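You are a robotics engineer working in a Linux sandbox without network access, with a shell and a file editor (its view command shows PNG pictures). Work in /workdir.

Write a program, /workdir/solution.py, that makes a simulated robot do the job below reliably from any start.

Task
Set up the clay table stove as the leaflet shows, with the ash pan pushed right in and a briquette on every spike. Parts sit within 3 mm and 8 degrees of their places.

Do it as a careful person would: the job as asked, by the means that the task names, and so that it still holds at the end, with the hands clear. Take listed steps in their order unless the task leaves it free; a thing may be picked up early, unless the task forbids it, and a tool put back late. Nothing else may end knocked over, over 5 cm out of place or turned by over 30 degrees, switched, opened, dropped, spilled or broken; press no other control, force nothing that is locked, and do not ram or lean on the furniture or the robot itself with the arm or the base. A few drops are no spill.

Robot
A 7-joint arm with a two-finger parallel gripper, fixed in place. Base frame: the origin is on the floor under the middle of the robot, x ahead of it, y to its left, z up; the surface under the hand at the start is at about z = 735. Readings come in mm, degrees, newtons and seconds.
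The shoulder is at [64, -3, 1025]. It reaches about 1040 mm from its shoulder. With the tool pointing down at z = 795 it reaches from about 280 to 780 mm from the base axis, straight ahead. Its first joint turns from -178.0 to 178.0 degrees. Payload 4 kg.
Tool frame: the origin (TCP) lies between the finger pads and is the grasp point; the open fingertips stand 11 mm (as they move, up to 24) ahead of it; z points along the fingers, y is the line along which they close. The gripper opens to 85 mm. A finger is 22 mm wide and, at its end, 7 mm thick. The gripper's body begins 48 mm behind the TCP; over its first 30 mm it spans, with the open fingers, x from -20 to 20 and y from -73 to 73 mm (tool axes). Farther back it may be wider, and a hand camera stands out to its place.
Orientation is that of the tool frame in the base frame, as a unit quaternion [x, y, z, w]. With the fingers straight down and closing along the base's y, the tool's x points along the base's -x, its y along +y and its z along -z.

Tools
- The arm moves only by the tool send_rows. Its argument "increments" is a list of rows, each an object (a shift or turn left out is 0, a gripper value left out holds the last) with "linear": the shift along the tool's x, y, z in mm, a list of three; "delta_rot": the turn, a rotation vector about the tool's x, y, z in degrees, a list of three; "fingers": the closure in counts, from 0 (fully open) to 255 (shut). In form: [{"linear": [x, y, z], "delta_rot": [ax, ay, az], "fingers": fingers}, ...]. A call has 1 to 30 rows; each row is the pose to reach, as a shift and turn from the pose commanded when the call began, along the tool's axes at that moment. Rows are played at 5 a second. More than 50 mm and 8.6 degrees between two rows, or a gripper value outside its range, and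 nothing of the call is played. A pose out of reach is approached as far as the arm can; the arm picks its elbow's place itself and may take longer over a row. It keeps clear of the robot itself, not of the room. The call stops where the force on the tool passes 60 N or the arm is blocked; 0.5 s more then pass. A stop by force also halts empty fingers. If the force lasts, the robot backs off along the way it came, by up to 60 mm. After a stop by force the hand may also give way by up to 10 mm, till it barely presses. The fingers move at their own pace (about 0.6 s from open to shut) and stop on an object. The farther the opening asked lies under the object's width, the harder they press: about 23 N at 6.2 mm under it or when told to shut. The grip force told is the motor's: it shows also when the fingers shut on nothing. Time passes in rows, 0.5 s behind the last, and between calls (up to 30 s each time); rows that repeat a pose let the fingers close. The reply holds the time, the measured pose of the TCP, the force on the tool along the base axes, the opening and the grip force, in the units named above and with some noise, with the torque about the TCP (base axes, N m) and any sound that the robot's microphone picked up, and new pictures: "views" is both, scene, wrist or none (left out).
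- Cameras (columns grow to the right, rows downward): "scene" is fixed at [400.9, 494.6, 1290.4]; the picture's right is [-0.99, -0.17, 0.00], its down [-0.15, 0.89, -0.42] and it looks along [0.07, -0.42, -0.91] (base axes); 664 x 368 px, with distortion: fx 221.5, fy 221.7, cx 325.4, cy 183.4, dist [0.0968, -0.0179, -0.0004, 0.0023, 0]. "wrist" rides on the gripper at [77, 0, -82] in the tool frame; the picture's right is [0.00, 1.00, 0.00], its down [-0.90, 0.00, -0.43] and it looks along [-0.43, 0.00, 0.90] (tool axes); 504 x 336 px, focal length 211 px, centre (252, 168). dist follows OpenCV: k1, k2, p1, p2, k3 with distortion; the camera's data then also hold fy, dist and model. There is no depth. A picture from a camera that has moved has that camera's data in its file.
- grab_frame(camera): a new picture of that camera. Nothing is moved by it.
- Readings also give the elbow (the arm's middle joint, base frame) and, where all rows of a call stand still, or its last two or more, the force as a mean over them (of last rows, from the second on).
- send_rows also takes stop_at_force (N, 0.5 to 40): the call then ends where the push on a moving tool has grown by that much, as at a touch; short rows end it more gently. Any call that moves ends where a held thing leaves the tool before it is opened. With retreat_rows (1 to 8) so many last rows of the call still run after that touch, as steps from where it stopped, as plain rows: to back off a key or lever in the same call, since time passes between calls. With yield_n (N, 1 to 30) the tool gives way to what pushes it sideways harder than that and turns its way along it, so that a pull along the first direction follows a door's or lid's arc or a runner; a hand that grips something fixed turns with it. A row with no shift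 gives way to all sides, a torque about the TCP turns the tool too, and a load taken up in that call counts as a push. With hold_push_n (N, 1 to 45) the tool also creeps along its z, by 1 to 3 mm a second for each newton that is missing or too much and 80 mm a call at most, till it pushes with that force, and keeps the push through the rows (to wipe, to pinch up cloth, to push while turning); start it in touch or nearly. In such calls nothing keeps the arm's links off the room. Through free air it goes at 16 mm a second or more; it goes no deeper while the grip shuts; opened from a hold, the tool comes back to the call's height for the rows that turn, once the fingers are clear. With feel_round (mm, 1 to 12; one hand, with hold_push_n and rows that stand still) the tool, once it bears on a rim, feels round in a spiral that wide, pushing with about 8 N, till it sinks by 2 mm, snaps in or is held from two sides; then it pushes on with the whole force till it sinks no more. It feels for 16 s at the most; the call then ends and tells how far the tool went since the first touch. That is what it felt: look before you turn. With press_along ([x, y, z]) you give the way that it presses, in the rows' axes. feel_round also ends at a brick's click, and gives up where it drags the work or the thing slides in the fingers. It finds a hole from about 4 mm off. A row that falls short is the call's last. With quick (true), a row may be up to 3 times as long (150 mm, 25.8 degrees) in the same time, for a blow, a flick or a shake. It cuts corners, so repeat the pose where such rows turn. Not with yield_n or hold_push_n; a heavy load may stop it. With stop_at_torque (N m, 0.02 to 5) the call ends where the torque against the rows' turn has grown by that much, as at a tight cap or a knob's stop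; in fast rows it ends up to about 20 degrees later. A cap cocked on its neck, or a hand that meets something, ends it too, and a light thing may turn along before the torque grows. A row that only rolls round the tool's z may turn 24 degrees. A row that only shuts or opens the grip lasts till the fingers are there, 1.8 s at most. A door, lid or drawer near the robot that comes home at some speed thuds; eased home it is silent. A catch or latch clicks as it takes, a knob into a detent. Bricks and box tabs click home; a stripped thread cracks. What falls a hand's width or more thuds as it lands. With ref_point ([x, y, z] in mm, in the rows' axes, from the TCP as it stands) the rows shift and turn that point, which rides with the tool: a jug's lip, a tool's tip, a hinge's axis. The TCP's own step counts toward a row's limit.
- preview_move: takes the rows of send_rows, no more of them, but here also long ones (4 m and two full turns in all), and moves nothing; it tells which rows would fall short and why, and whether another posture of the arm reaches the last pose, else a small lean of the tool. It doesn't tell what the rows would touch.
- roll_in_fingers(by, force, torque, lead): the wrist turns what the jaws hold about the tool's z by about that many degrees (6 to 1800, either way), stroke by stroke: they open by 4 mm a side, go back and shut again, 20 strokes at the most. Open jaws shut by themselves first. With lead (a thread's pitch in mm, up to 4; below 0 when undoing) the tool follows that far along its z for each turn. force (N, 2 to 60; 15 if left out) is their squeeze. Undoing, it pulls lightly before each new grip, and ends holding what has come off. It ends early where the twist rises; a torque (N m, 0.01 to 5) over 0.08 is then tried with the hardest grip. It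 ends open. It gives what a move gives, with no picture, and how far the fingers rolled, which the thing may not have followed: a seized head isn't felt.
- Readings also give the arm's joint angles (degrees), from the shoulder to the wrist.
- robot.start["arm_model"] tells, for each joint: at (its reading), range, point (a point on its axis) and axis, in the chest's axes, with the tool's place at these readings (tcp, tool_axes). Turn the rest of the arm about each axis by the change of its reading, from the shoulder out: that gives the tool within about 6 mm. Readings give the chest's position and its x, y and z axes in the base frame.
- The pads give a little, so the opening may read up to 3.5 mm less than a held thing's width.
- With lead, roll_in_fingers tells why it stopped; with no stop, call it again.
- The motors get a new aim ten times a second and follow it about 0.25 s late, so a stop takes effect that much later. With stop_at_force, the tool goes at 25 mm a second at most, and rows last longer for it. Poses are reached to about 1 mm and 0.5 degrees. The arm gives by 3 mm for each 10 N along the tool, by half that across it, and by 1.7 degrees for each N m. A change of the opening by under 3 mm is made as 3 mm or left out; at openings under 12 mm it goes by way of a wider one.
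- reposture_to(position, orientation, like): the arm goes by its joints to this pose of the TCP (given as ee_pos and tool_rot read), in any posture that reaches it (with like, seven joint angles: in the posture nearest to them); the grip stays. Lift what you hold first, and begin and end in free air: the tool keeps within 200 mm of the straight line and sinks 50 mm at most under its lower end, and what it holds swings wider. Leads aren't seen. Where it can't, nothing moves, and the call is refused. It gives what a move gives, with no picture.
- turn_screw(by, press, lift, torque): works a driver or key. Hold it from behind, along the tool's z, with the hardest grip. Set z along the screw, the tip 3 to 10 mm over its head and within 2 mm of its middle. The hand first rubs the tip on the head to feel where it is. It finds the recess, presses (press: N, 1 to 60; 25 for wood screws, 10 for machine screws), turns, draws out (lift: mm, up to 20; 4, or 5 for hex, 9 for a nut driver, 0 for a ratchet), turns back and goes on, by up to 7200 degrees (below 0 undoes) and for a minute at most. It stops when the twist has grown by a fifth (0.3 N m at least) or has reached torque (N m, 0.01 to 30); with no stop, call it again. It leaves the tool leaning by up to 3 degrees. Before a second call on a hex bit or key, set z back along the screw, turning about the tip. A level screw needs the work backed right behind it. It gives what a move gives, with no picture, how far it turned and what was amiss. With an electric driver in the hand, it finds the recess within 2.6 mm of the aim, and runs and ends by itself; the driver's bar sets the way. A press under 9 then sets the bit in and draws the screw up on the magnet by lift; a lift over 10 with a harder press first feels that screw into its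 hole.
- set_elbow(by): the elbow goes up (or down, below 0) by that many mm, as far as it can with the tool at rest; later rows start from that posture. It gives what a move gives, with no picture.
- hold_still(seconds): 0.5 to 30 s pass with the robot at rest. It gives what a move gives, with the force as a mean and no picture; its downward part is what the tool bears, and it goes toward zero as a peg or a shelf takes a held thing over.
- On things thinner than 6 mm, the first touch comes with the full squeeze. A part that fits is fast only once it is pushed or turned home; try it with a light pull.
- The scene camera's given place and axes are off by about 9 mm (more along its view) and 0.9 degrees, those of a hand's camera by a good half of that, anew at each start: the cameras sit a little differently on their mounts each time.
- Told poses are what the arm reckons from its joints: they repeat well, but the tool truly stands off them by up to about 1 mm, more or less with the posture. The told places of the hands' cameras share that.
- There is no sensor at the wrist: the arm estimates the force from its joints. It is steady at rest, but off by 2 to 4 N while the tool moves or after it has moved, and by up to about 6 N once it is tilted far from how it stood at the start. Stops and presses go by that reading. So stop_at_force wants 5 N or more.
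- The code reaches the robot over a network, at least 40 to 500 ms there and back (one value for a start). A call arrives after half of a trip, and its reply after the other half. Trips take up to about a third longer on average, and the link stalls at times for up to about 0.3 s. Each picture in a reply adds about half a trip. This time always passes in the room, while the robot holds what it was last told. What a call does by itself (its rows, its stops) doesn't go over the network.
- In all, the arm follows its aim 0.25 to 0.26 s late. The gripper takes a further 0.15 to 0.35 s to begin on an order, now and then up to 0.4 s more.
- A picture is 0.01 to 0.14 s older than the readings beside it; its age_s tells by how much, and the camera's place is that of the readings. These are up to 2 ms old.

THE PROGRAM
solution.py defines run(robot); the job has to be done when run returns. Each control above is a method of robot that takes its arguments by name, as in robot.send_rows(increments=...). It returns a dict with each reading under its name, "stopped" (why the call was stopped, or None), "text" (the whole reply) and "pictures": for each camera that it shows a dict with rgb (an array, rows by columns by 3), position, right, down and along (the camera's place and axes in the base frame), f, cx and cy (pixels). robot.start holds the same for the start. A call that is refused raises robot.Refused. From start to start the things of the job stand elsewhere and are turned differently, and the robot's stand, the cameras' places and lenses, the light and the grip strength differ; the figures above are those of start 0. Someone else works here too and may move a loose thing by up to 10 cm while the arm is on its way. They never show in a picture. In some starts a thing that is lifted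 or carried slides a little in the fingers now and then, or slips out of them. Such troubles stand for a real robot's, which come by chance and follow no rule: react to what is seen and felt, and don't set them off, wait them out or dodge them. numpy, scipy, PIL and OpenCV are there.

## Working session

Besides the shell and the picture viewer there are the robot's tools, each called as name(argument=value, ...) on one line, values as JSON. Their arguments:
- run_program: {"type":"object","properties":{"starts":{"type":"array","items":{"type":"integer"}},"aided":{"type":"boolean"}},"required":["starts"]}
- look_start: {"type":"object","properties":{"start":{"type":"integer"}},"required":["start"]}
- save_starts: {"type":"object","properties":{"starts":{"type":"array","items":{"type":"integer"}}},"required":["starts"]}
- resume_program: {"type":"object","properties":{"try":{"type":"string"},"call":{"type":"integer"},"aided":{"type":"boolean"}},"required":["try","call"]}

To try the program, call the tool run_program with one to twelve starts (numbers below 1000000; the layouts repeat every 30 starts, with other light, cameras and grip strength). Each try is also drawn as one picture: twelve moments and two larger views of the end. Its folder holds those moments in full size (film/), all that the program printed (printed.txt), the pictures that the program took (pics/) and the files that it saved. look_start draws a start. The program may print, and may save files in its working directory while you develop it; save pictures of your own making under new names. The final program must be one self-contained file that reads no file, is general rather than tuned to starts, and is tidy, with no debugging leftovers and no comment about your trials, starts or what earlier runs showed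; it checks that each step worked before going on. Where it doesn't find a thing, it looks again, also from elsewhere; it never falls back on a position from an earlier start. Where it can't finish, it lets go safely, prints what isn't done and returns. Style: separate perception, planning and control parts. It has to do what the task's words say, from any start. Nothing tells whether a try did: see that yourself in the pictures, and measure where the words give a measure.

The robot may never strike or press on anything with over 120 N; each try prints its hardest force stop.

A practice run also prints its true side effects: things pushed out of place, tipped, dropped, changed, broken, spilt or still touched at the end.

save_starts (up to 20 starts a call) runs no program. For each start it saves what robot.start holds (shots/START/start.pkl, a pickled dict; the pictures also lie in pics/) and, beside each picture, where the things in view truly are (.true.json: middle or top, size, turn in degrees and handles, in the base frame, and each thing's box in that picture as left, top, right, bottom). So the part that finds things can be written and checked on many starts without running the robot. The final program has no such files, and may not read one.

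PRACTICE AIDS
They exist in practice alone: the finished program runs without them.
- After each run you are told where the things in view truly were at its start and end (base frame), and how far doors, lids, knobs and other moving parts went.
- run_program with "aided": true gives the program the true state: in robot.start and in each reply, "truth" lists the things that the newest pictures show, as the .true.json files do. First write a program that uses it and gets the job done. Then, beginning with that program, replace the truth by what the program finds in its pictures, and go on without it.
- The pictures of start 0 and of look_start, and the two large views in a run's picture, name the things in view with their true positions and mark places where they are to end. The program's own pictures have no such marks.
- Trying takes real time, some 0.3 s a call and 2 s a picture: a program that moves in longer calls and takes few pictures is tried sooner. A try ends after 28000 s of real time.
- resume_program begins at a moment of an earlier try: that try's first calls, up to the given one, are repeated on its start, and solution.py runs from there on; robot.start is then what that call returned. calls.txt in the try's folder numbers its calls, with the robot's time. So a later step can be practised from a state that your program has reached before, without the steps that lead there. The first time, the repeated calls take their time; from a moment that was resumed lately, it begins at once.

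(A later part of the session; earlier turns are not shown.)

```bash
cd /workdir; ls; wc -l src/*.py; cat src/e_control.py
```

```text
__pycache__
all.txt
build.sh
dev
mont.py
old
pics
runs
shots
solution.py
src
start0
  110 src/a_geometry.py
  257 src/b_models.py
  471 src/c_perception.py
  308 src/d_planning.py
  506 src/e_control.py
 1652 total


# =============================================================================
# Control
# =============================================================================

class Setback(Exception):
    """A step did not go as planned; the scene has to be looked at again."""


class OutOfReach(Setback):
    """The arm stopped short of a pose without touching anything."""


class Arm:
    """Moves the tool through poses in the base frame and keeps the latest readings."""

    OPENINGS = (0.0, 8.3, 17.9, 32.0, 45.1, 57.9, 72.0, 85.0)
    COUNTS = (255, 230, 200, 160, 120, 80, 40, 0)
    ROWS_PER_CALL = 30

    def __init__(self, robot):
        self.robot, self.reading = robot, robot.start
        self.reach = Reach(robot.start)
        self.aim = self.pose
        self.camera = Camera(robot.start["pictures"]["wrist"], self.pose)

    @property
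    def pose(self):
        pose = shift(*self.reading["ee_pos"])
        pose[:3, :3] = Rotation.from_quat(self.reading["tool_rot"]).as_matrix()
        return pose

    @property
    def opening(self):
        return self.reading["opening"]

    @property
    def azimuth(self):
        return bearing(self.reach.wrist(self.aim))

    @property
    def is_twisted(self):
        """Whether the elbow has wandered off to one side or the wrist has flipped over."""
        return np.abs(np.subtract(self.reading["joint angles"], self.reach.joints(self.pose))).max() > 50

    def _play(self, poses, opening=None, **options):
        """Plays the poses as rows. Returns False where a stop ended them early."""
        for first in range(0, len(poses), self.ROWS_PER_CALL):
            batch = poses[first:first + self.ROWS_PER_CALL]
            steps = [inverse(self.aim) @ pose for pose in batch]
            rows = [{"linear": origin(step).tolist(), "delta_rot": rotation_vector(step).tolist()} for step in steps]
            if opening is not None:
                for row in rows:
                    row["fingers"] = int(round(np.interp(opening, self.OPENINGS, self.COUNTS)))
            self.reading = self.robot.send_rows(increments=rows, **options)
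            self.aim = batch[-1]
            if self.reading["stopped"]:
                self.aim = self.pose
                return False
            if "out of reach" in self.reading["text"] or distance(self.aim, self.pose) > 25:
                self.aim = self.pose
                raise OutOfReach("the arm fell short of a pose")
        return True

    def _line(self, start, end, step):
        """Poses from start to end, eased at both ends. The camera never swings through the robot's side."""
        (lean0, side0), (lean1, side1) = lean_and_side(start), lean_and_side(end)
        arm0, arm1 = (bearing(origin(pose) - self.reach.shoulder) for pose in (start, end))
        side0, side1 = arm0 + wrap(side0 - arm0), arm1 + wrap(side1 - arm1)
        if abs(wrap(side1 - side0)) < 10:
            side1 = side0 + wrap(side1 - side0)
        swing = abs(side1 - side0) + np.linalg.norm(lean1 - lean0) * 2 + abs(side1 - side0) * np.linalg.norm(lean0) / 60
        count = max(1, math.ceil(1.6 * max(distance(start, end) / step, swing / min(8.0, step / 4))))
        poses = []
        for share in (1 - np.cos(np.pi * np.arange(1, count + 1) / count)) / 2:
            orientation = turn(z=side0 + share * (side1 - side0)) @ turn(*(lean0 + share * (lean1 - lean0))) @ hand(0)
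            position = origin(start) + share * (origin(end) - origin(start))
            poses.append(self.reach.within_reach(located(orientation, position)))
        return poses

    def move(self, *stations, step=45.0, opening=None):
        """Goes through the stations in free air."""
        poses, last = [], self.aim
        for station in stations:
            if distance(last, station) + angle_between(last, station) > 0.05:
                poses += self._line(last, station, step)
                last = poses[-1]
        if not self._play(poses + [last], opening):
            raise Setback(f"a move was stopped ({self.reading['stopped']})")
        lag = inverse(self.aim) @ self.pose
        self.aim = self.aim @ shift(*0.6 * origin(lag)) @ turn(*0.6 * rotation_vector(lag))

    def settle_at(self, pose):
        """Goes to a pose close by, and corrects until the readings agree with it."""
        for _ in range(4):
            self.move(pose, step=15)
            if distance(self.pose, pose) < 0.4 and angle_between(self.pose, pose) < 0.3:
                break

    def feel_to(self, pose, last=10.0, force=8.0):
        """Goes straight to the pose, slowly over the `last` mm. Returns False where it met something before."""
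        start, length = self.aim, distance(self.aim, pose)
        slow = min(last, length)
        ways = [*np.linspace(0, length - slow, math.ceil((length - slow) / 6) + 1)[1:],
                *np.linspace(length - slow, length, math.ceil(slow / 2) + 1)[1:], length]
        swing = rotation_vector(inverse(start) @ pose)
        poses = [located(start @ turn(*share * swing), origin(start) + share * (origin(pose) - origin(start)))
                 for share in np.array(ways) / max(length, 1e-6)]
        return self._play(poses, stop_at_force=force)

    def feel_round(self, radius=4.0, force=10.0):
        """Feels downwards for a hole or a peg, in a spiral."""
        self._play([self.aim] * 3, hold_push_n=force, feel_round=radius, press_along=(-UP @ self.aim[:3, :3]).tolist())
        self.aim = self.pose

    def set_opening(self, opening):
        self._play([self.aim] * 3, opening)

    def look(self):
        self._play([self.aim], views="wrist")
        return View(self.reading["pictures"]["wrist"], self.pose, self.opening, self.camera)

    def straighten(self, height):
        """Brings the arm, by its joints, into a plain posture with the elbow up and the hand at that height."""
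        for radius in (560, 500, 420):
            position = self.reach.shoulder + radius * heading(self.azimuth)
            pose = at_height(located(hand(self.azimuth, 12), position), height)
            try:
                self.reading = self.robot.reposture_to(position=origin(pose).tolist(), like=self.reach.joints(pose),
                                                       orientation=Rotation.from_matrix(pose[:3, :3]).as_quat().tolist())
            except self.robot.Refused:
                continue
            self.aim = self.pose
            return

    def camera_at(self, position, orientation):
        """The tool pose with that orientation which puts the camera at the position."""
        return located(orientation, position - apply(orientation, origin(self.camera.mount)))

    def vantage(self, target, side, away, lean=25):
        """A tool pose from which the camera, turned to that side, has the target in the middle of its picture."""
        outwards = bearing(target - self.reach.shoulder)
        poses = []
        for extra in (0, 10, -10, 20, -20, 30, -30):
            orientation = turn(*extra * heading(outwards - 90)) @ hand(side, lean)
            poses.append(self.camera_at(target - away * (orientation @ self.camera.mount)[:3, 2], orientation))
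        return min(poses, key=lambda pose: round(min(self.reach.strain(pose), 99) / 3))


class Job:
    """Puts the parts in their places one after the other, and starts a step afresh where it goes wrong."""

    TABLE_HEIGHT, SURVEY_HEIGHT, FREE_HEIGHT = 735.0, 1110.0, 1075.0
    # Stations of the camera: x, y, and the side of the hand that it is on.
    SURVEY = ((530, -130, -90), (530, 90, -90), (530, 20, 90), (530, 220, 90), (530, 400, 90), (530, 560, 90))
    SECOND_SURVEY = ((480, -330, -90), (680, -200, -20), (700, 30, 0), (680, 300, 20), (600, 520, 40), (380, 600, 110))
    ATTEMPTS = 8
    HEADROOM = 22.0

    def __init__(self, robot):
        self.arm = Arm(robot)
        self.scene = self.planner = None
        self.held, self.grip, self.grasp = None, None, None
        self.hints = []

    # ----- Getting about -----

    def lowest(self, tool):
        """The height of the lowest point of the hand, and of what it holds, with the tool at that pose."""
        points = hand_shape(round(self.arm.opening)).corners
        if self.held:
            points = np.vstack([points, apply(self.grasp, self.held.shape.corners)])
        return apply(tool, points)[:, 2].min()

    def overhead(self, tool):
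        """The pose, raised until it is above everything on the bench."""
        top = self.scene.top if self.scene else self.TABLE_HEIGHT + 200
        return raised(tool, max(0.0, top + self.HEADROOM - self.lowest(tool)))

    def untwist(self):
        arm = self.arm
        if arm.is_twisted:
            with contextlib.suppress(OutOfReach):
                arm.move(self.overhead(arm.aim), at_height(arm.aim, max(arm.aim[2, 3], self.FREE_HEIGHT)))
            arm.straighten(self.FREE_HEIGHT)

    def travel(self, tool, opening=None):
        if not self.held:
            self.untwist()
        self.arm.move(self.overhead(self.arm.aim), self.overhead(tool), tool, opening=opening)

    def look_from(self, tool):
        with contextlib.suppress(OutOfReach):
            self.travel(tool, opening=85)
        return self.arm.look()

    # ----- Finding things -----

    def sweep(self, stations):
        """Views of the bench from above, beginning at the nearer end."""
        poses = [self.arm.camera_at((x, y, self.SURVEY_HEIGHT), hand(side, 25)) for x, y, side in stations]
        if distance(self.arm.aim, poses[-1]) < distance(self.arm.aim, poses[0]):
            poses.reverse()
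        return [self.look_from(pose) for pose in poses]

    def look_around(self, target, stations):
        """Views of a point; each station is the camera's side relative to the arm, its distance, and a lean."""
        outwards, views = bearing(target - self.arm.reach.shoulder), []
        if stations[0][0] * self.arm.reading["joint angles"][6] < 0:
            stations = stations[::-1]
        for side, away, lean in stations:
            tool = self.arm.reach.within_reach(self.overhead(self.arm.vantage(target, outwards + side, away, lean)))
            while clearance(Thing(hand_shape(85), tool), self.scene.bounds) < 10:
                tool = raised(tool, 20)
            views.append(self.look_from(tool))
        return views

    def look_into_stove(self):
        mouth = apply(self.scene.stove.pose, (0, 0, STOVE_HEIGHT))
        return self.look_around(mouth, ((80, 200, 15), (0, 200, 30), (-80, 200, 15)))

    def study_stove(self, stove):
        """Close views of the stove from several sides, with which its pose and the camera's are refined."""
        mouth = apply(stove.pose, (0, 0, STOVE_HEIGHT))
        return self.look_around(mouth, ((95, 200, 10), (0, 270, 30), (0, 170, 15), (-95, 200, 10)))

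    def find_bench(self):
        """Finds the stove, calibrates the camera on it, and finds the loose parts."""
        views = []
        for stations in (self.SURVEY, self.SECOND_SURVEY):
            views += self.sweep(stations)
            stove = max(find_stove(views, self.TABLE_HEIGHT + BOARD_THICKNESS), key=evidence)
            calibrate(self.arm.camera, stove, views)
            if stove.support < BELIEVED:
                continue
            self.scene = Scene(stove)
            views += self.study_stove(stove)
            calibrate(self.arm.camera, stove, views)
            if stove.support > CONFIRMED:
                self.scene = Scene(stove)
                self.planner = Planner(self.scene, self.arm.reach)
                self.scene.find_loose(views)
                self.study_small_things(lambda thing: tilt(thing.pose) > 3)
                return
        raise Setback("the stove was not found")

    def find_stove_again(self, views):
        """Follows the stove to where it has been moved, if it can be seen there."""
        scene = self.scene
        stove = min(find_stove(views, scene.level), key=lambda way: angle_between(way.pose, scene.stove.pose))
        if stove.support > FAINT:
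            motion = stove.pose @ inverse(scene.stove.pose)
            parts = [Thing(thing.shape, motion @ thing.pose) for thing in scene.placed.values()]
            stove = fit(stove, views + self.study_stove(stove), parts, ON_A_SURFACE)
            if stove.support > CONFIRMED:
                scene.move_stove(stove)

    def find_again(self):
        """Looks for the loose parts anew, from more and more places while one is not accounted for."""
        scene, views = self.scene, self.sweep(self.SURVEY)
        if scene.lacks_stove(views, scene.things(scene.stove)):
            self.find_stove_again(views)
        known = [thing for thing in scene.loose if thing not in scene.refuted]
        hints = known + self.hints + [Thing(seat.shape, seat.pose) for seat in self.open_seats()]
        scene.find_loose(views, hints)
        for more in (self.look_into_stove, lambda: self.sweep(self.SECOND_SURVEY)):
            if any(map(scene.missing, KIT)):
                views += more()
                scene.find_loose(views, hints)
        self.study_small_things(lambda thing: tilt(thing.pose) > 3 or all(
            distance(thing.pose, other.pose) > 3 for other in known))

    def study_small_things(self, is_doubtful):
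        """Looks at doubtful briquettes and pan rests from both of their ends and from one side."""
        for thing in [thing for thing in self.scene.loose if thing.shape.is_small and is_doubtful(thing)]:
            outwards = bearing(thing.centre - self.arm.reach.shoulder)
            side = wrap(bearing(thing.pose[:3, 2]) - outwards, 180) if 20 < tilt(thing.pose) < 160 else 0.0
            stations = ((side, 200, -10), (side, 200, 55), (side - math.copysign(80, side), 180, 15))
            self.scene.settle(thing, self.look_around(thing.centre, stations))

    # ----- Taking and leaving -----

    def take(self, thing, grip):
        """Grips the thing after a last look from just above, and lifts it clear of its support."""
        arm, tool = self.arm, thing.pose @ grip.tool
        above = max(thing.corners[:, 2].max() + 20, self.scene.level + 75) - self.lowest(tool)
        self.travel(grip.backed_off(tool, above), opening=grip.opening)
        if not self.scene.follow(thing, arm.look()):
            raise Setback(f"things are not where they were around the {thing.shape.name}")
        if self.planner.cost_to_take(thing, grip) == math.inf:
            raise Setback(f"there is no room to take the {thing.shape.name} that way")
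        tool = thing.pose @ grip.tool
        arm.settle_at(grip.backed_off(tool, above))
        if not grip.along_fingers or arm.feel_to(grip.backed_off(tool, 35), last=0):
            arm.feel_to(tool, last=8)
        if distance(arm.pose, tool) > 4:
            self.back_off(grip)
            raise Setback(f"the hand met something on its way to the {thing.shape.name}")
        arm.set_opening(0)
        if not max(1.5, grip.width - 6) < arm.opening < grip.width + 6:
            arm.set_opening(grip.opening)
            self.back_off(grip)
            raise Setback(f"the fingers did not close on the {thing.shape.name}")
        self.held, self.grip, self.grasp = thing, grip, inverse(arm.pose) @ thing.pose
        self.grasp[1, 3] = inverse(grip.tool)[1, 3]  # The fingers have centred it between them.
        self.scene.loose.remove(thing)
        arm.move(raised(arm.aim, 30), step=12)

    def back_off(self, grip):
        self.arm.move(grip.backed_off(self.arm.aim, 35), grip.backed_off(self.arm.aim, 65), step=20)

    def has_hold(self):
        return self.arm.opening > max(1.5, self.grip.width - 8)

    def check_hold(self):
        if not self.has_hold():
            raise Setback(f"the {self.held.shape.name} slipped out of the fingers")

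    def measure_grasp(self):
        """Sees how the part sits in the fingers now. Returns the stove's apparent shift in the same picture."""
        view = self.arm.look()
        self.check_hold()
        found = find_in_hand(self.held.shape, self.grasp, view, self.scene.things())
        if found.support > FAINT and not self.grip.blind:
            self.grasp = inverse(self.arm.pose) @ found.pose
        others = [found, *self.scene.things(self.scene.stove)]
        if self.scene.lacks_stove([view], others):
            raise Setback("the stove is not where it was")
        return self.scene.drift([view], others)

    def tool_for(self, pose):
        """The tool pose that gives the held part that pose."""
        return pose @ inverse(self.grasp)

    def line_up(self, goal, lead):
        """Brings the held part to its lead in front of the goal. Returns the goal as the camera has it there."""
        arm = self.arm
        drift = self.measure_grasp()
        for _ in range(3):
            tool = self.tool_for(drift @ shift(*lead) @ goal)
            arm.move(at_height(tool, max(tool[2, 3], arm.aim[2, 3])), step=20)
            if distance(arm.aim, tool) > 3 and not arm.feel_to(tool, last=0):
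                arm.move(raised(arm.aim, 25), step=15)
            drift = self.measure_grasp()
            if distance(self.tool_for(drift @ shift(*lead) @ goal), arm.pose) < 3:
                break
        else:
            raise Setback(f"the {self.held.shape.name} could not be lined up")
        if self.planner.cost_to_leave(None, replace(self.grip, tool=inverse(self.grasp)), goal, lead) == math.inf:
            raise Setback(f"the {self.held.shape.name} sits too badly in the fingers")
        arm.settle_at(self.tool_for(drift @ shift(*lead) @ goal))
        return drift @ goal

    def put(self, goal, lead, on_peg=False):
        """Carries the held part to the goal, feels it home and lets go of it."""
        arm = self.arm
        self.travel(self.overhead(self.tool_for(shift(*lead) @ goal)))
        for again in (False, True):
            end = self.tool_for(self.line_up(goal, lead))
            start = arm.aim
            if math.hypot(*lead[:2]) < 1 or arm.feel_to(raised(end, lead[2]), last=0, force=10):
                arm.feel_to(raised(end, -0.8), last=min(lead[2], 26))
            if again and on_peg and self.has_hold() and 5 < distance(arm.pose, end) < lead[2]:
                arm.feel_round()
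            self.check_hold()
            if distance(arm.pose, end) < 5:
                return self.let_go()
            arm.move(start, step=15)
        raise Setback(f"the {self.held.shape.name} would not go into its place")

    def let_go(self):
        """Opens the fingers and backs off. Returns the thing where it was left."""
        thing = Thing(self.held.shape, self.arm.pose @ self.grasp)
        self.hints, self.held = [thing], None
        self.arm.set_opening(self.grip.release)
        self.back_off(self.grip)
        return thing

    def set_aside(self, thing):
        """Puts a loose thing on a free spot, better placed for what is to come."""
        plan = self.planner.set_aside(thing)
        if not plan:
            raise Setback(f"there is no way to take the {thing.shape.name}")
        self.take(thing, plan.grip)
        self.put(plan.goal, 20 * UP)
        self.scene.loose.append(standing(Thing(thing.shape, plan.goal)))

    def free_hand(self):
        """Leaves the hand empty and above the bench. A part that it still holds goes back where it came from."""
        arm = self.arm
        if self.held and self.has_hold():
            tool = self.tool_for(self.held.pose)
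            self.untwist()
            self.travel(self.overhead(tool))
            if arm.feel_to(raised(tool, 20), last=0):
                arm.feel_to(raised(tool, -3), last=23)
            self.let_go()
        self.held = None
        with contextlib.suppress(OutOfReach):
            arm.move(self.overhead(arm.aim), step=20)

    # ----- The steps of the leaflet -----

    def open_seats(self):
        return [seat for seat in seats(self.scene) if seat.name not in self.scene.placed]

    def push_home(self, thing, seat):
        """Pushes the ash pan, which lies in its slot, right in with the shut fingers."""
        arm, inwards = self.arm, seat.pose[:3, 0]
        start = shift(*(origin(thing.pose) - origin(seat.pose)) * [1, 1, 0] - 12 * inwards) @ seat.pose
        touch = self.planner.push(start, seat.pose).tool
        self.travel(raised(start @ touch, 45), opening=0)
        if not arm.feel_to(start @ touch, last=0):
            raise Setback("the hand met something behind the ash pan")
        arm.feel_to(shift(*8 * inwards) @ seat.pose @ touch, last=24)
        arm.move(shift(*-20 * inwards) @ arm.aim, step=15)

    def inspect(self, seat, left):
        """The part as it is seen now; `left` is how the hand left it."""
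        scene, expected = self.scene, Thing(seat.shape, seat.pose)
        if seat.shape.is_small:
            self.travel(self.overhead(self.arm.aim), opening=85)
            found = scene.seated(expected, [self.arm.look()])
            if found.support > BELIEVED and seat.is_filled(found):
                return found
        views = self.look_around(expected.centre, ((50, 250, 20), (0, 260, 40), (-50, 250, 20)))
        found = likelier(scene.seated(expected, views), scene.seated(left, views))
        if found.support < FAINT:
            raise Setback(f"the {seat.shape.name} is not seen in its place")
        return found

    def review(self):
        """Checks the parts in place once more, before the grill pan hides them."""
        scene, views = self.scene, self.look_into_stove()
        for seat in seats(scene):
            if seat.name in scene.placed:
                found = scene.seated(scene.placed[seat.name], views)
                if found.shown > 40 and (found.support < ABSENT or seat.errors(found)[0] > 4):
                    del scene.placed[seat.name]
                    self.hints = [found]
                    raise Setback(f"the {seat.name} has left its place")

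    def attempt(self, seat):
        """One move towards filling the seat. The part counts as placed only once it is seen there."""
        scene, planner = self.scene, self.planner
        parts = [thing for thing in scene.loose if thing.shape is seat.shape]
        blockers = planner.in_the_way(seat)
        for blocker in blockers:
            if blocker not in parts:
                self.set_aside(blocker)
        parts = [thing for thing in parts if thing in blockers] or parts
        if not parts:
            raise Setback(f"no {seat.shape.name} was found")
        thing = min(parts, key=seat.errors)
        if seat.is_entered(thing):
            scene.loose.remove(thing)
            self.travel(self.overhead(self.arm.vantage(thing.centre, self.arm.azimuth, 200)))
        else:
            if seat.shape is GRILL_PAN and not blockers:
                self.review()
            plan = planner.transfer([thing for thing in parts if tilt(thing.pose) < 25], seat.turns(), seat.lead)
            if not plan:
                return self.set_aside(thing)
            self.take(plan.thing, plan.grip)
            thing = self.put(plan.goal, seat.lead, on_peg=seat.shape.is_small)
        if seat.shape is ASH_PAN:
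            self.push_home(thing, seat)
        thing = self.inspect(seat, thing)
        if seat.is_filled(thing):
            scene.placed[seat.name] = thing
        else:
            scene.loose.append(thing)

    def set_up(self):
        self.arm.straighten(max(self.arm.pose[2, 3], self.FREE_HEIGHT))
        self.find_bench()
        attempts, upset = collections.Counter(), False
        while self.open_seats():
            seat = self.open_seats()[0]
            attempts[seat.name] += 1
            if attempts[seat.name] > self.ATTEMPTS:
                raise Setback(f"the {seat.name} could not be put in its place")
            try:
                if upset:
                    self.free_hand()
                    self.find_again()
                    upset = False
                self.attempt(seat)
            except Setback as setback:
                print(f"{seat.name}: {setback}")
                upset = True


def run(robot):
    job = Job(robot)
    try:
        job.set_up()
        print("The stove is set up.")
    except (Setback, robot.Refused) as trouble:
        undone = ", ".join(seat.name for seat in job.open_seats()) if job.scene else "any of the parts"
        print(f"Stopped: {trouble}. Not put in place: {undone}.")
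    try:
        job.free_hand()
    except (Setback, robot.Refused) as trouble:
        print(f"The hand could not be freed: {trouble}.")
```

```bash
cd /workdir; cat src/d_planning.py
```

```text
# =============================================================================
# Planning
# =============================================================================

def beyond(excess, scale):
    """The cost of going past a comfortable limit."""
    return (max(0.0, excess) / scale) ** 2


class Reach:
    """Which tool poses the arm takes comfortably, with its elbow up."""

    def __init__(self, start):
        model = start["arm_model"]
        joints = np.array(model["point"])
        self.shoulder = np.r_[joints[0, :2], joints[1, 2]] + start["chest position"]
        self.upper, self.fore, self.hand = np.linalg.norm(np.diff([*joints[1::2], model["tcp"]], axis=0), axis=1)
        self.longest = 0.992 * (self.upper + self.fore)
        self.shortest = np.linalg.norm(self.upper * heading(0) + self.fore * heading(141))

    def wrist(self, pose):
        return apply(pose, (0, 0, -self.hand)) - self.shoulder

    def joints(self, pose):
        """The seven joint angles, for a wrist within the arm's length."""
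        wrist = self.wrist(pose)
        span = min(np.linalg.norm(wrist), self.longest)
        inner = np.arccos(np.clip([(self.upper ** 2 + span ** 2 - self.fore ** 2) / (2 * self.upper * span),
                                   (span ** 2 - self.upper ** 2 - self.fore ** 2) / (2 * self.upper * self.fore)], -1, 1))
        lift, bend = math.degrees(math.atan2(math.hypot(*wrist[:2]), wrist[2]) - inner[0]), math.degrees(inner[1])
        rest = turn(y=-lift - bend) @ turn(z=-bearing(wrist)) @ pose @ turn(z=180)
        return [bearing(wrist), lift, 0.0, bend, -bearing(rest[:2, 2]), tilt(rest), -bearing(rest[2, :2] * [-1, 1])]

    def strain(self, pose):
        """Near 0 for an easy pose, infinite for one that is not to be tried."""
        _, _, _, bend, twist, nod, roll = self.joints(pose)
        if np.linalg.norm(self.wrist(pose)) > self.longest + 0.1 or bend > 140 or not 6 < nod < 108:
            return math.inf
        if abs(twist) > 110 or abs(roll) > 150:
            return math.inf
        return ((roll / 100) ** 4 + (twist / 70) ** 2 + beyond(36 - bend, 8) + beyond(26 - bend, 2)
                + beyond(bend - 130, 6) + beyond(18 - nod, 8))

    def within_reach(self, pose):
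        """The pose, moved towards the robot or away from it as far as the arm's length demands."""
        wrist = self.wrist(pose)
        radius = math.hypot(*wrist[:2])
        near, far = (math.sqrt(max(0.0, span ** 2 - wrist[2] ** 2)) for span in (self.shortest, self.longest))
        return shift(*(np.clip(radius, near, far) - radius) * heading(bearing(wrist))) @ pose


@dataclass
class Grip:
    """A way to hold a part: the tool's pose in the part's frame, and the openings that go with it."""
    tool: np.ndarray
    width: float
    opening: float
    release: float
    cost: float = 0.0
    along_fingers: bool = False
    blind: bool = False

    def backed_off(self, tool, by):
        """A pose on the way to or from the part."""
        slant = min(by, 35.0) if self.along_fingers else 0.0
        return raised(tool @ shift(z=-slant), by - slant)


def pinch(point, orientation, depth, width):
    """The tool's pose with the fingertips `depth` beyond the point."""
    return located(orientation, point) @ shift(z=depth - fingertip_reach(width))


def grips_for(thing):
    """The ways in which the thing may be held, whether or not there is room for them."""
    if thing.shape is ASH_PAN:
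        for side, lean in ((0, 15), (0, 25), (0, 5), (0, -5), (180, -15)):
            for opening in (40, 28):
                yield Grip(pinch((-83.5, 0, 6.5), hand(side, lean), 0, 18), 18, opening, 30,
                           abs(lean - 15) / 15 + (opening < 40), blind=side == 180)
    elif thing.shape is GRATE:
        for side, lean in itertools.product(range(0, 360, 30), (15, 25, 5)):
            yield Grip(pinch((0, 0, 54), hand(side, lean), 12, 18), 18, 44, 34, abs(lean - 15) / 15)
    elif thing.shape is GRILL_PAN:
        for angle, way in itertools.product((*range(30, 151, 15), *range(210, 331, 15)), (1, -1)):
            orientation = turn(z=angle) @ turn(y=15) @ hand(90 * way)
            yield Grip(pinch(116 * heading(angle) + [0, 0, 4], orientation, 0, 4), 4, 17, 17,
                       2 * (angle % 180 in (30, 150)), along_fingers=True)
    elif tilt(thing.pose) < 25:
        top, width, sides = (BRIQUETTE_HEIGHT - 11, 34.7, 60) if thing.shape is BRIQUETTE else (REST_HEIGHT - 8.5, 24, 30)
        for side, lean, spare in itertools.product(range(0, 360, sides), (12, 22, 32, 2, -12), (22, 11)):
            yield Grip(pinch((0, 0, top), hand(side, lean), thing.shape.corners[:, 2].max() - top, width), width,
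                       width + spare, width + 7, abs(lean - 12) / 12 + (spare < 22))
    else:
        yield from grips_for_fallen(thing)


def grips_for_fallen(thing):
    """Grips on a briquette or a pan rest that is not standing: across it, or by its ends."""
    sides = bearing(thing.pose[:3, 2]) + np.arange(0, 360, 90 if tilt(thing.pose) < 165 else 30)
    rolls = (0, 20, -20) if thing.shape is REST else (0,)
    for side, roll, lean in itertools.product(sides, rolls, range(-30, 61, 10)):
        orientation = inverse(thing.pose) @ turn(z=side) @ turn(x=roll) @ hand(0, lean)
        if not 0.2 < abs(orientation[2, 1]) < 0.98:
            width = np.ptp(thing.shape.corners @ orientation[:3, 1])
            for depth, spare in itertools.product((9, 3), (20, 9)):
                yield Grip(pinch(thing.shape.centre, orientation, depth, width), width, width + spare, width + 12,
                           2 * (depth < 9) + (spare < 20) + abs(roll) / 10 + (lean - 10) ** 2 / 1000)


def ways_down(thing, grip, angles):
    """Orientations in which a held thing may be put down, each with its cost.

    It is tipped from upright by one of the angles about the line between the fingers; with no angles it stays as it
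    lies. A small thing may be let go a little short of that, and rocks the rest of the way.
    """
    if not angles:
        return [(0.0, thing.pose)]
    closing = grip.tool[:3, 1]
    slacks = {BRIQUETTE: (0, 8, -8, 16, -16), REST: (0, 10, -10, 20, -20)}.get(thing.shape, (0,))
    return [((slack / 9) ** 2, turn(*(angle + slack) * closing))
            for angle in angles for slack in slacks if abs(closing[2]) < 0.3]


def clearance(body, obstacles):
    """The smallest gap between a thing and the obstacles, up to 12 mm."""
    points, gap = apply(body.pose, body.shape.skin), 12.0
    for obstacle in obstacles:
        corners = obstacle.corners
        near = points[((points > corners.min(0) - gap) & (points < corners.max(0) + gap)).all(1)]
        if len(near):
            gap = min(gap, obstacle.gaps(near).min())
            if obstacle.shape.is_small:
                gap = min(gap, body.gaps(corners).min())
    return gap


@dataclass
class Seat:
    """A place for a part. It is lined up at `lead` from there and let go at `short` from there."""
    name: str
    shape: Shape
    pose: np.ndarray
    lead: tuple
    short: tuple = (0, 0, 0)

    def turns(self):
        """The poses in which the part is let go, all alike but for the part's symmetry."""
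        return [shift(*self.short) @ self.pose @ turn(z=angle) for angle in range(0, 360, self.shape.period or 30)]

    def errors(self, thing):
        """How far the thing is from this place: in mm, and in degrees."""
        offset = inverse(self.pose) @ thing.pose
        twist = abs(wrap(yaw(offset), self.shape.period)) if self.shape.period else 0.0
        return float(np.linalg.norm(thing.centre - apply(self.pose, self.shape.centre))), math.hypot(tilt(offset), twist)

    def is_filled(self, thing):
        away, askew = self.errors(thing)
        return away < 2.2 and askew < 5.5

    def is_entered(self, thing):
        """Whether the thing needs no more carrying: it is in place, or it is the ash pan part way into its slot."""
        x, y, z = origin(inverse(self.pose) @ thing.pose)
        sliding = self.shape is ASH_PAN and x > -75 and math.hypot(y, z) < 6 and self.errors(thing)[1] < 6
        return sliding or self.is_filled(thing)


def seats(scene):
    """The places in the leaflet's order."""
    stove = scene.stove.pose
    inwards = stove[:3, 0]
    yield Seat("ash pan", ASH_PAN, stove @ shift(-38, 0, SLOT_FLOOR - 0.5), -135 * inwards + 5 * UP, -50 * inwards)
    yield Seat("grate", GRATE, stove @ shift(z=LEDGE_HEIGHT), 64 * UP)
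    off_centre = (origin(scene.placed.get("grate", scene.stove).pose) - origin(stove)) * [1, 1, 0]
    for number, spike in enumerate(sorted(SPIKES, key=lambda spike: -spike[0]), 1):
        pose = shift(*0.7 * off_centre) @ stove @ shift(*spike, LEDGE_HEIGHT + GRATE_THICKNESS)
        yield Seat(f"briquette {number}", BRIQUETTE, pose, 28 * UP)
    for number, pin in enumerate(PINS, 1):
        yield Seat(f"pan rest {number}", REST, stove @ shift(*pin, STOVE_HEIGHT), 22 * UP)
    yield Seat("grill pan", GRILL_PAN, stove @ shift(z=STOVE_HEIGHT + REST_HEIGHT) @ turn(z=90), 12 * UP)


@dataclass
class Plan:
    thing: Thing
    grip: Grip
    goal: np.ndarray
    cost: float


class Planner:
    """Chooses grips and goals that the arm reaches and that leave the hand room."""

    def __init__(self, scene, reach):
        self.scene, self.reach = scene, reach

    def tightness(self, grip, tool, opening, thing):
        """The cost of bringing the hand to that pose, with that opening, to take or leave the thing."""
        strain = self.reach.strain(tool)
        if strain + self.reach.strain(grip.backed_off(tool, 45)) == math.inf:
            return math.inf
        obstacles, gap = self.scene.obstacles(thing), math.inf
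        for by in (7 if grip.along_fingers else 0, 20, 50, 90):
            gap = min(gap, clearance(Thing(hand_shape(round(opening)), grip.backed_off(tool, by)), obstacles))
            if gap < 0.5:
                return math.inf
        return strain + beyond(6 - gap, 1.5)

    def cost_to_take(self, thing, grip):
        return grip.cost + self.tightness(grip, thing.pose @ grip.tool, grip.opening, thing)

    def cost_to_leave(self, thing, grip, goal, lead):
        tool = goal @ grip.tool
        return self.reach.strain(shift(*lead) @ tool) + self.tightness(grip, tool, grip.release, thing)

    def best_goal(self, thing, grip, goals, lead, limit):
        """The cheapest of the goals for a thing held with that grip, as (cost, goal), if it is under the limit."""
        best = (limit, None)
        options = [(cost + self.reach.strain(goal @ grip.tool), cost, goal) for cost, goal in goals if cost < limit]
        for bound, cost, goal in sorted(options, key=lambda option: option[0]):
            if bound >= best[0]:
                break
            cost += self.cost_to_leave(thing, grip, goal, lead)
            if cost < best[0]:
                best = (cost, goal)
        return best

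    def takings(self, things):
        """All ways to take one of the things, as plans without a goal, the cheapest first."""
        plans = [Plan(thing, grip, None, self.cost_to_take(thing, grip)) for thing in things for grip in grips_for(thing)]
        return sorted((plan for plan in plans if plan.cost < math.inf), key=lambda plan: plan.cost)

    def transfer(self, takings, goals, lead):
        """The best plan that goes on from one of the takings to a goal, or None. `goals` lists a taking's goals."""
        best = Plan(None, None, None, math.inf)
        for taking in takings:
            if taking.cost >= best.cost:
                break
            cost, goal = self.best_goal(taking.thing, taking.grip, goals(taking), lead, best.cost - taking.cost)
            if goal is not None:
                best = replace(taking, goal=goal, cost=taking.cost + cost)
        return best if best.thing else None

    def fill(self, seat, parts):
        """The best plan that brings one of the parts to the seat, or None."""
        takings = self.takings([part for part in parts if tilt(part.pose) < 25])
        goals = [(0.0, goal) for goal in seat.turns()]
        return self.transfer([taking for taking in takings if not taking.grip.blind], lambda taking: goals, seat.lead)

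    def push(self, start, end):
        """How the shut fingers touch the ash pan's handle, with their front edge, to push it from start to end."""
        grips = [Grip(pinch((-98.5, 0, 14), hand(0, lean), 0, 0) @ shift(x=-11), 0, 0, 0, abs(lean - 25) / 10)
                 for lean in (25, 15, 5)]
        return min(grips, key=lambda grip: self.cost_to_take(Thing(ASH_PAN, start), grip)
                   + self.cost_to_take(Thing(ASH_PAN, end), grip))

    def runway(self):
        return Thing(RUNWAY, self.scene.stove.pose)

    def in_the_way(self, seat):
        """Loose things that lie in the place, or where the part has to pass."""
        spaces = [Thing(seat.shape, seat.pose), Thing(seat.shape, shift(*seat.lead) @ seat.pose)]
        if seat.shape is ASH_PAN:
            spaces.append(self.runway())
        return [thing for thing in self.scene.loose if any(thing.gap_to(space) < 0 for space in spaces)]

    def spare_spots(self, thing):
        """Some free spots on the board, each with the turns in which the thing fits there, roomy and near ones first."""
        scene = self.scene
        others = scene.things(thing) + ([] if "ash pan" in scene.placed else [self.runway()])
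        spots = apply(scene.board.pose, [(x, y, 25) for x in range(-130, 100, 30) for y in range(-400, 401, 30)])
        rooms = np.min([other.gaps(spots) for other in others], axis=0).clip(None, 150)
        radii = np.linalg.norm((spots - self.reach.shoulder)[:, :2], axis=1)
        merits = rooms - np.linalg.norm(spots - thing.centre, axis=1) / 15 - np.abs(radii - 560) / 4
        found = []
        for index in np.argsort(-merits):
            spot = shift(*spots[index, :2])
            if len(found) < 5 and rooms[index] > 45 and all(distance(spot, other) > 70 for other, _ in found):
                angles = (90, -90) if thing.shape is ASH_PAN else range(0, 360, 30)
                places = {angle: Thing(thing.shape, spot @ resting(thing.shape, turn(z=angle), scene.level))
                          for angle in angles}
                fitting = [angle for angle, place in places.items() if scene.on_board(place.corners).all()
                           and all(place.gap_to(other) > 10 for other in others)]
                found += [(spot, fitting)] if fitting else []
        return found

    def set_aside(self, thing):
        """A plan that leaves the thing on a free spot: standing if it can be, else nearer to that, else as it lies."""
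        def goals(taking):
            return [(cost, spot @ resting(thing.shape, turn(z=angle) @ orientation, self.scene.level))
                    for cost, orientation in ways_down(thing, taking.grip, tipped) for angle in angles]

        stages = [(0, 180) if thing.shape is BRIQUETTE else (0,)]
        stages += [(90, -90)] if tilt(thing.pose) > 165 else []
        stages += [()] if tilt(thing.pose) > 25 else []
        takings = self.takings([thing])
        for tipped, (spot, angles) in itertools.product(stages, self.spare_spots(thing) if takings else []):
            if plan := self.transfer(takings, goals, 20 * UP):
                return plan
        return None

    def way_out(self, parts):
        """A plan that sets one of the parts aside, or else a loose thing that is next to one, or None."""
        gaps = {thing: min(thing.gap_to(part) for part in parts) for thing in self.scene.loose if thing not in parts}
        neighbours = sorted((thing for thing in gaps if gaps[thing] < 60), key=gaps.get)
        return next(filter(None, map(self.set_aside, [*parts, *neighbours])), None)
```

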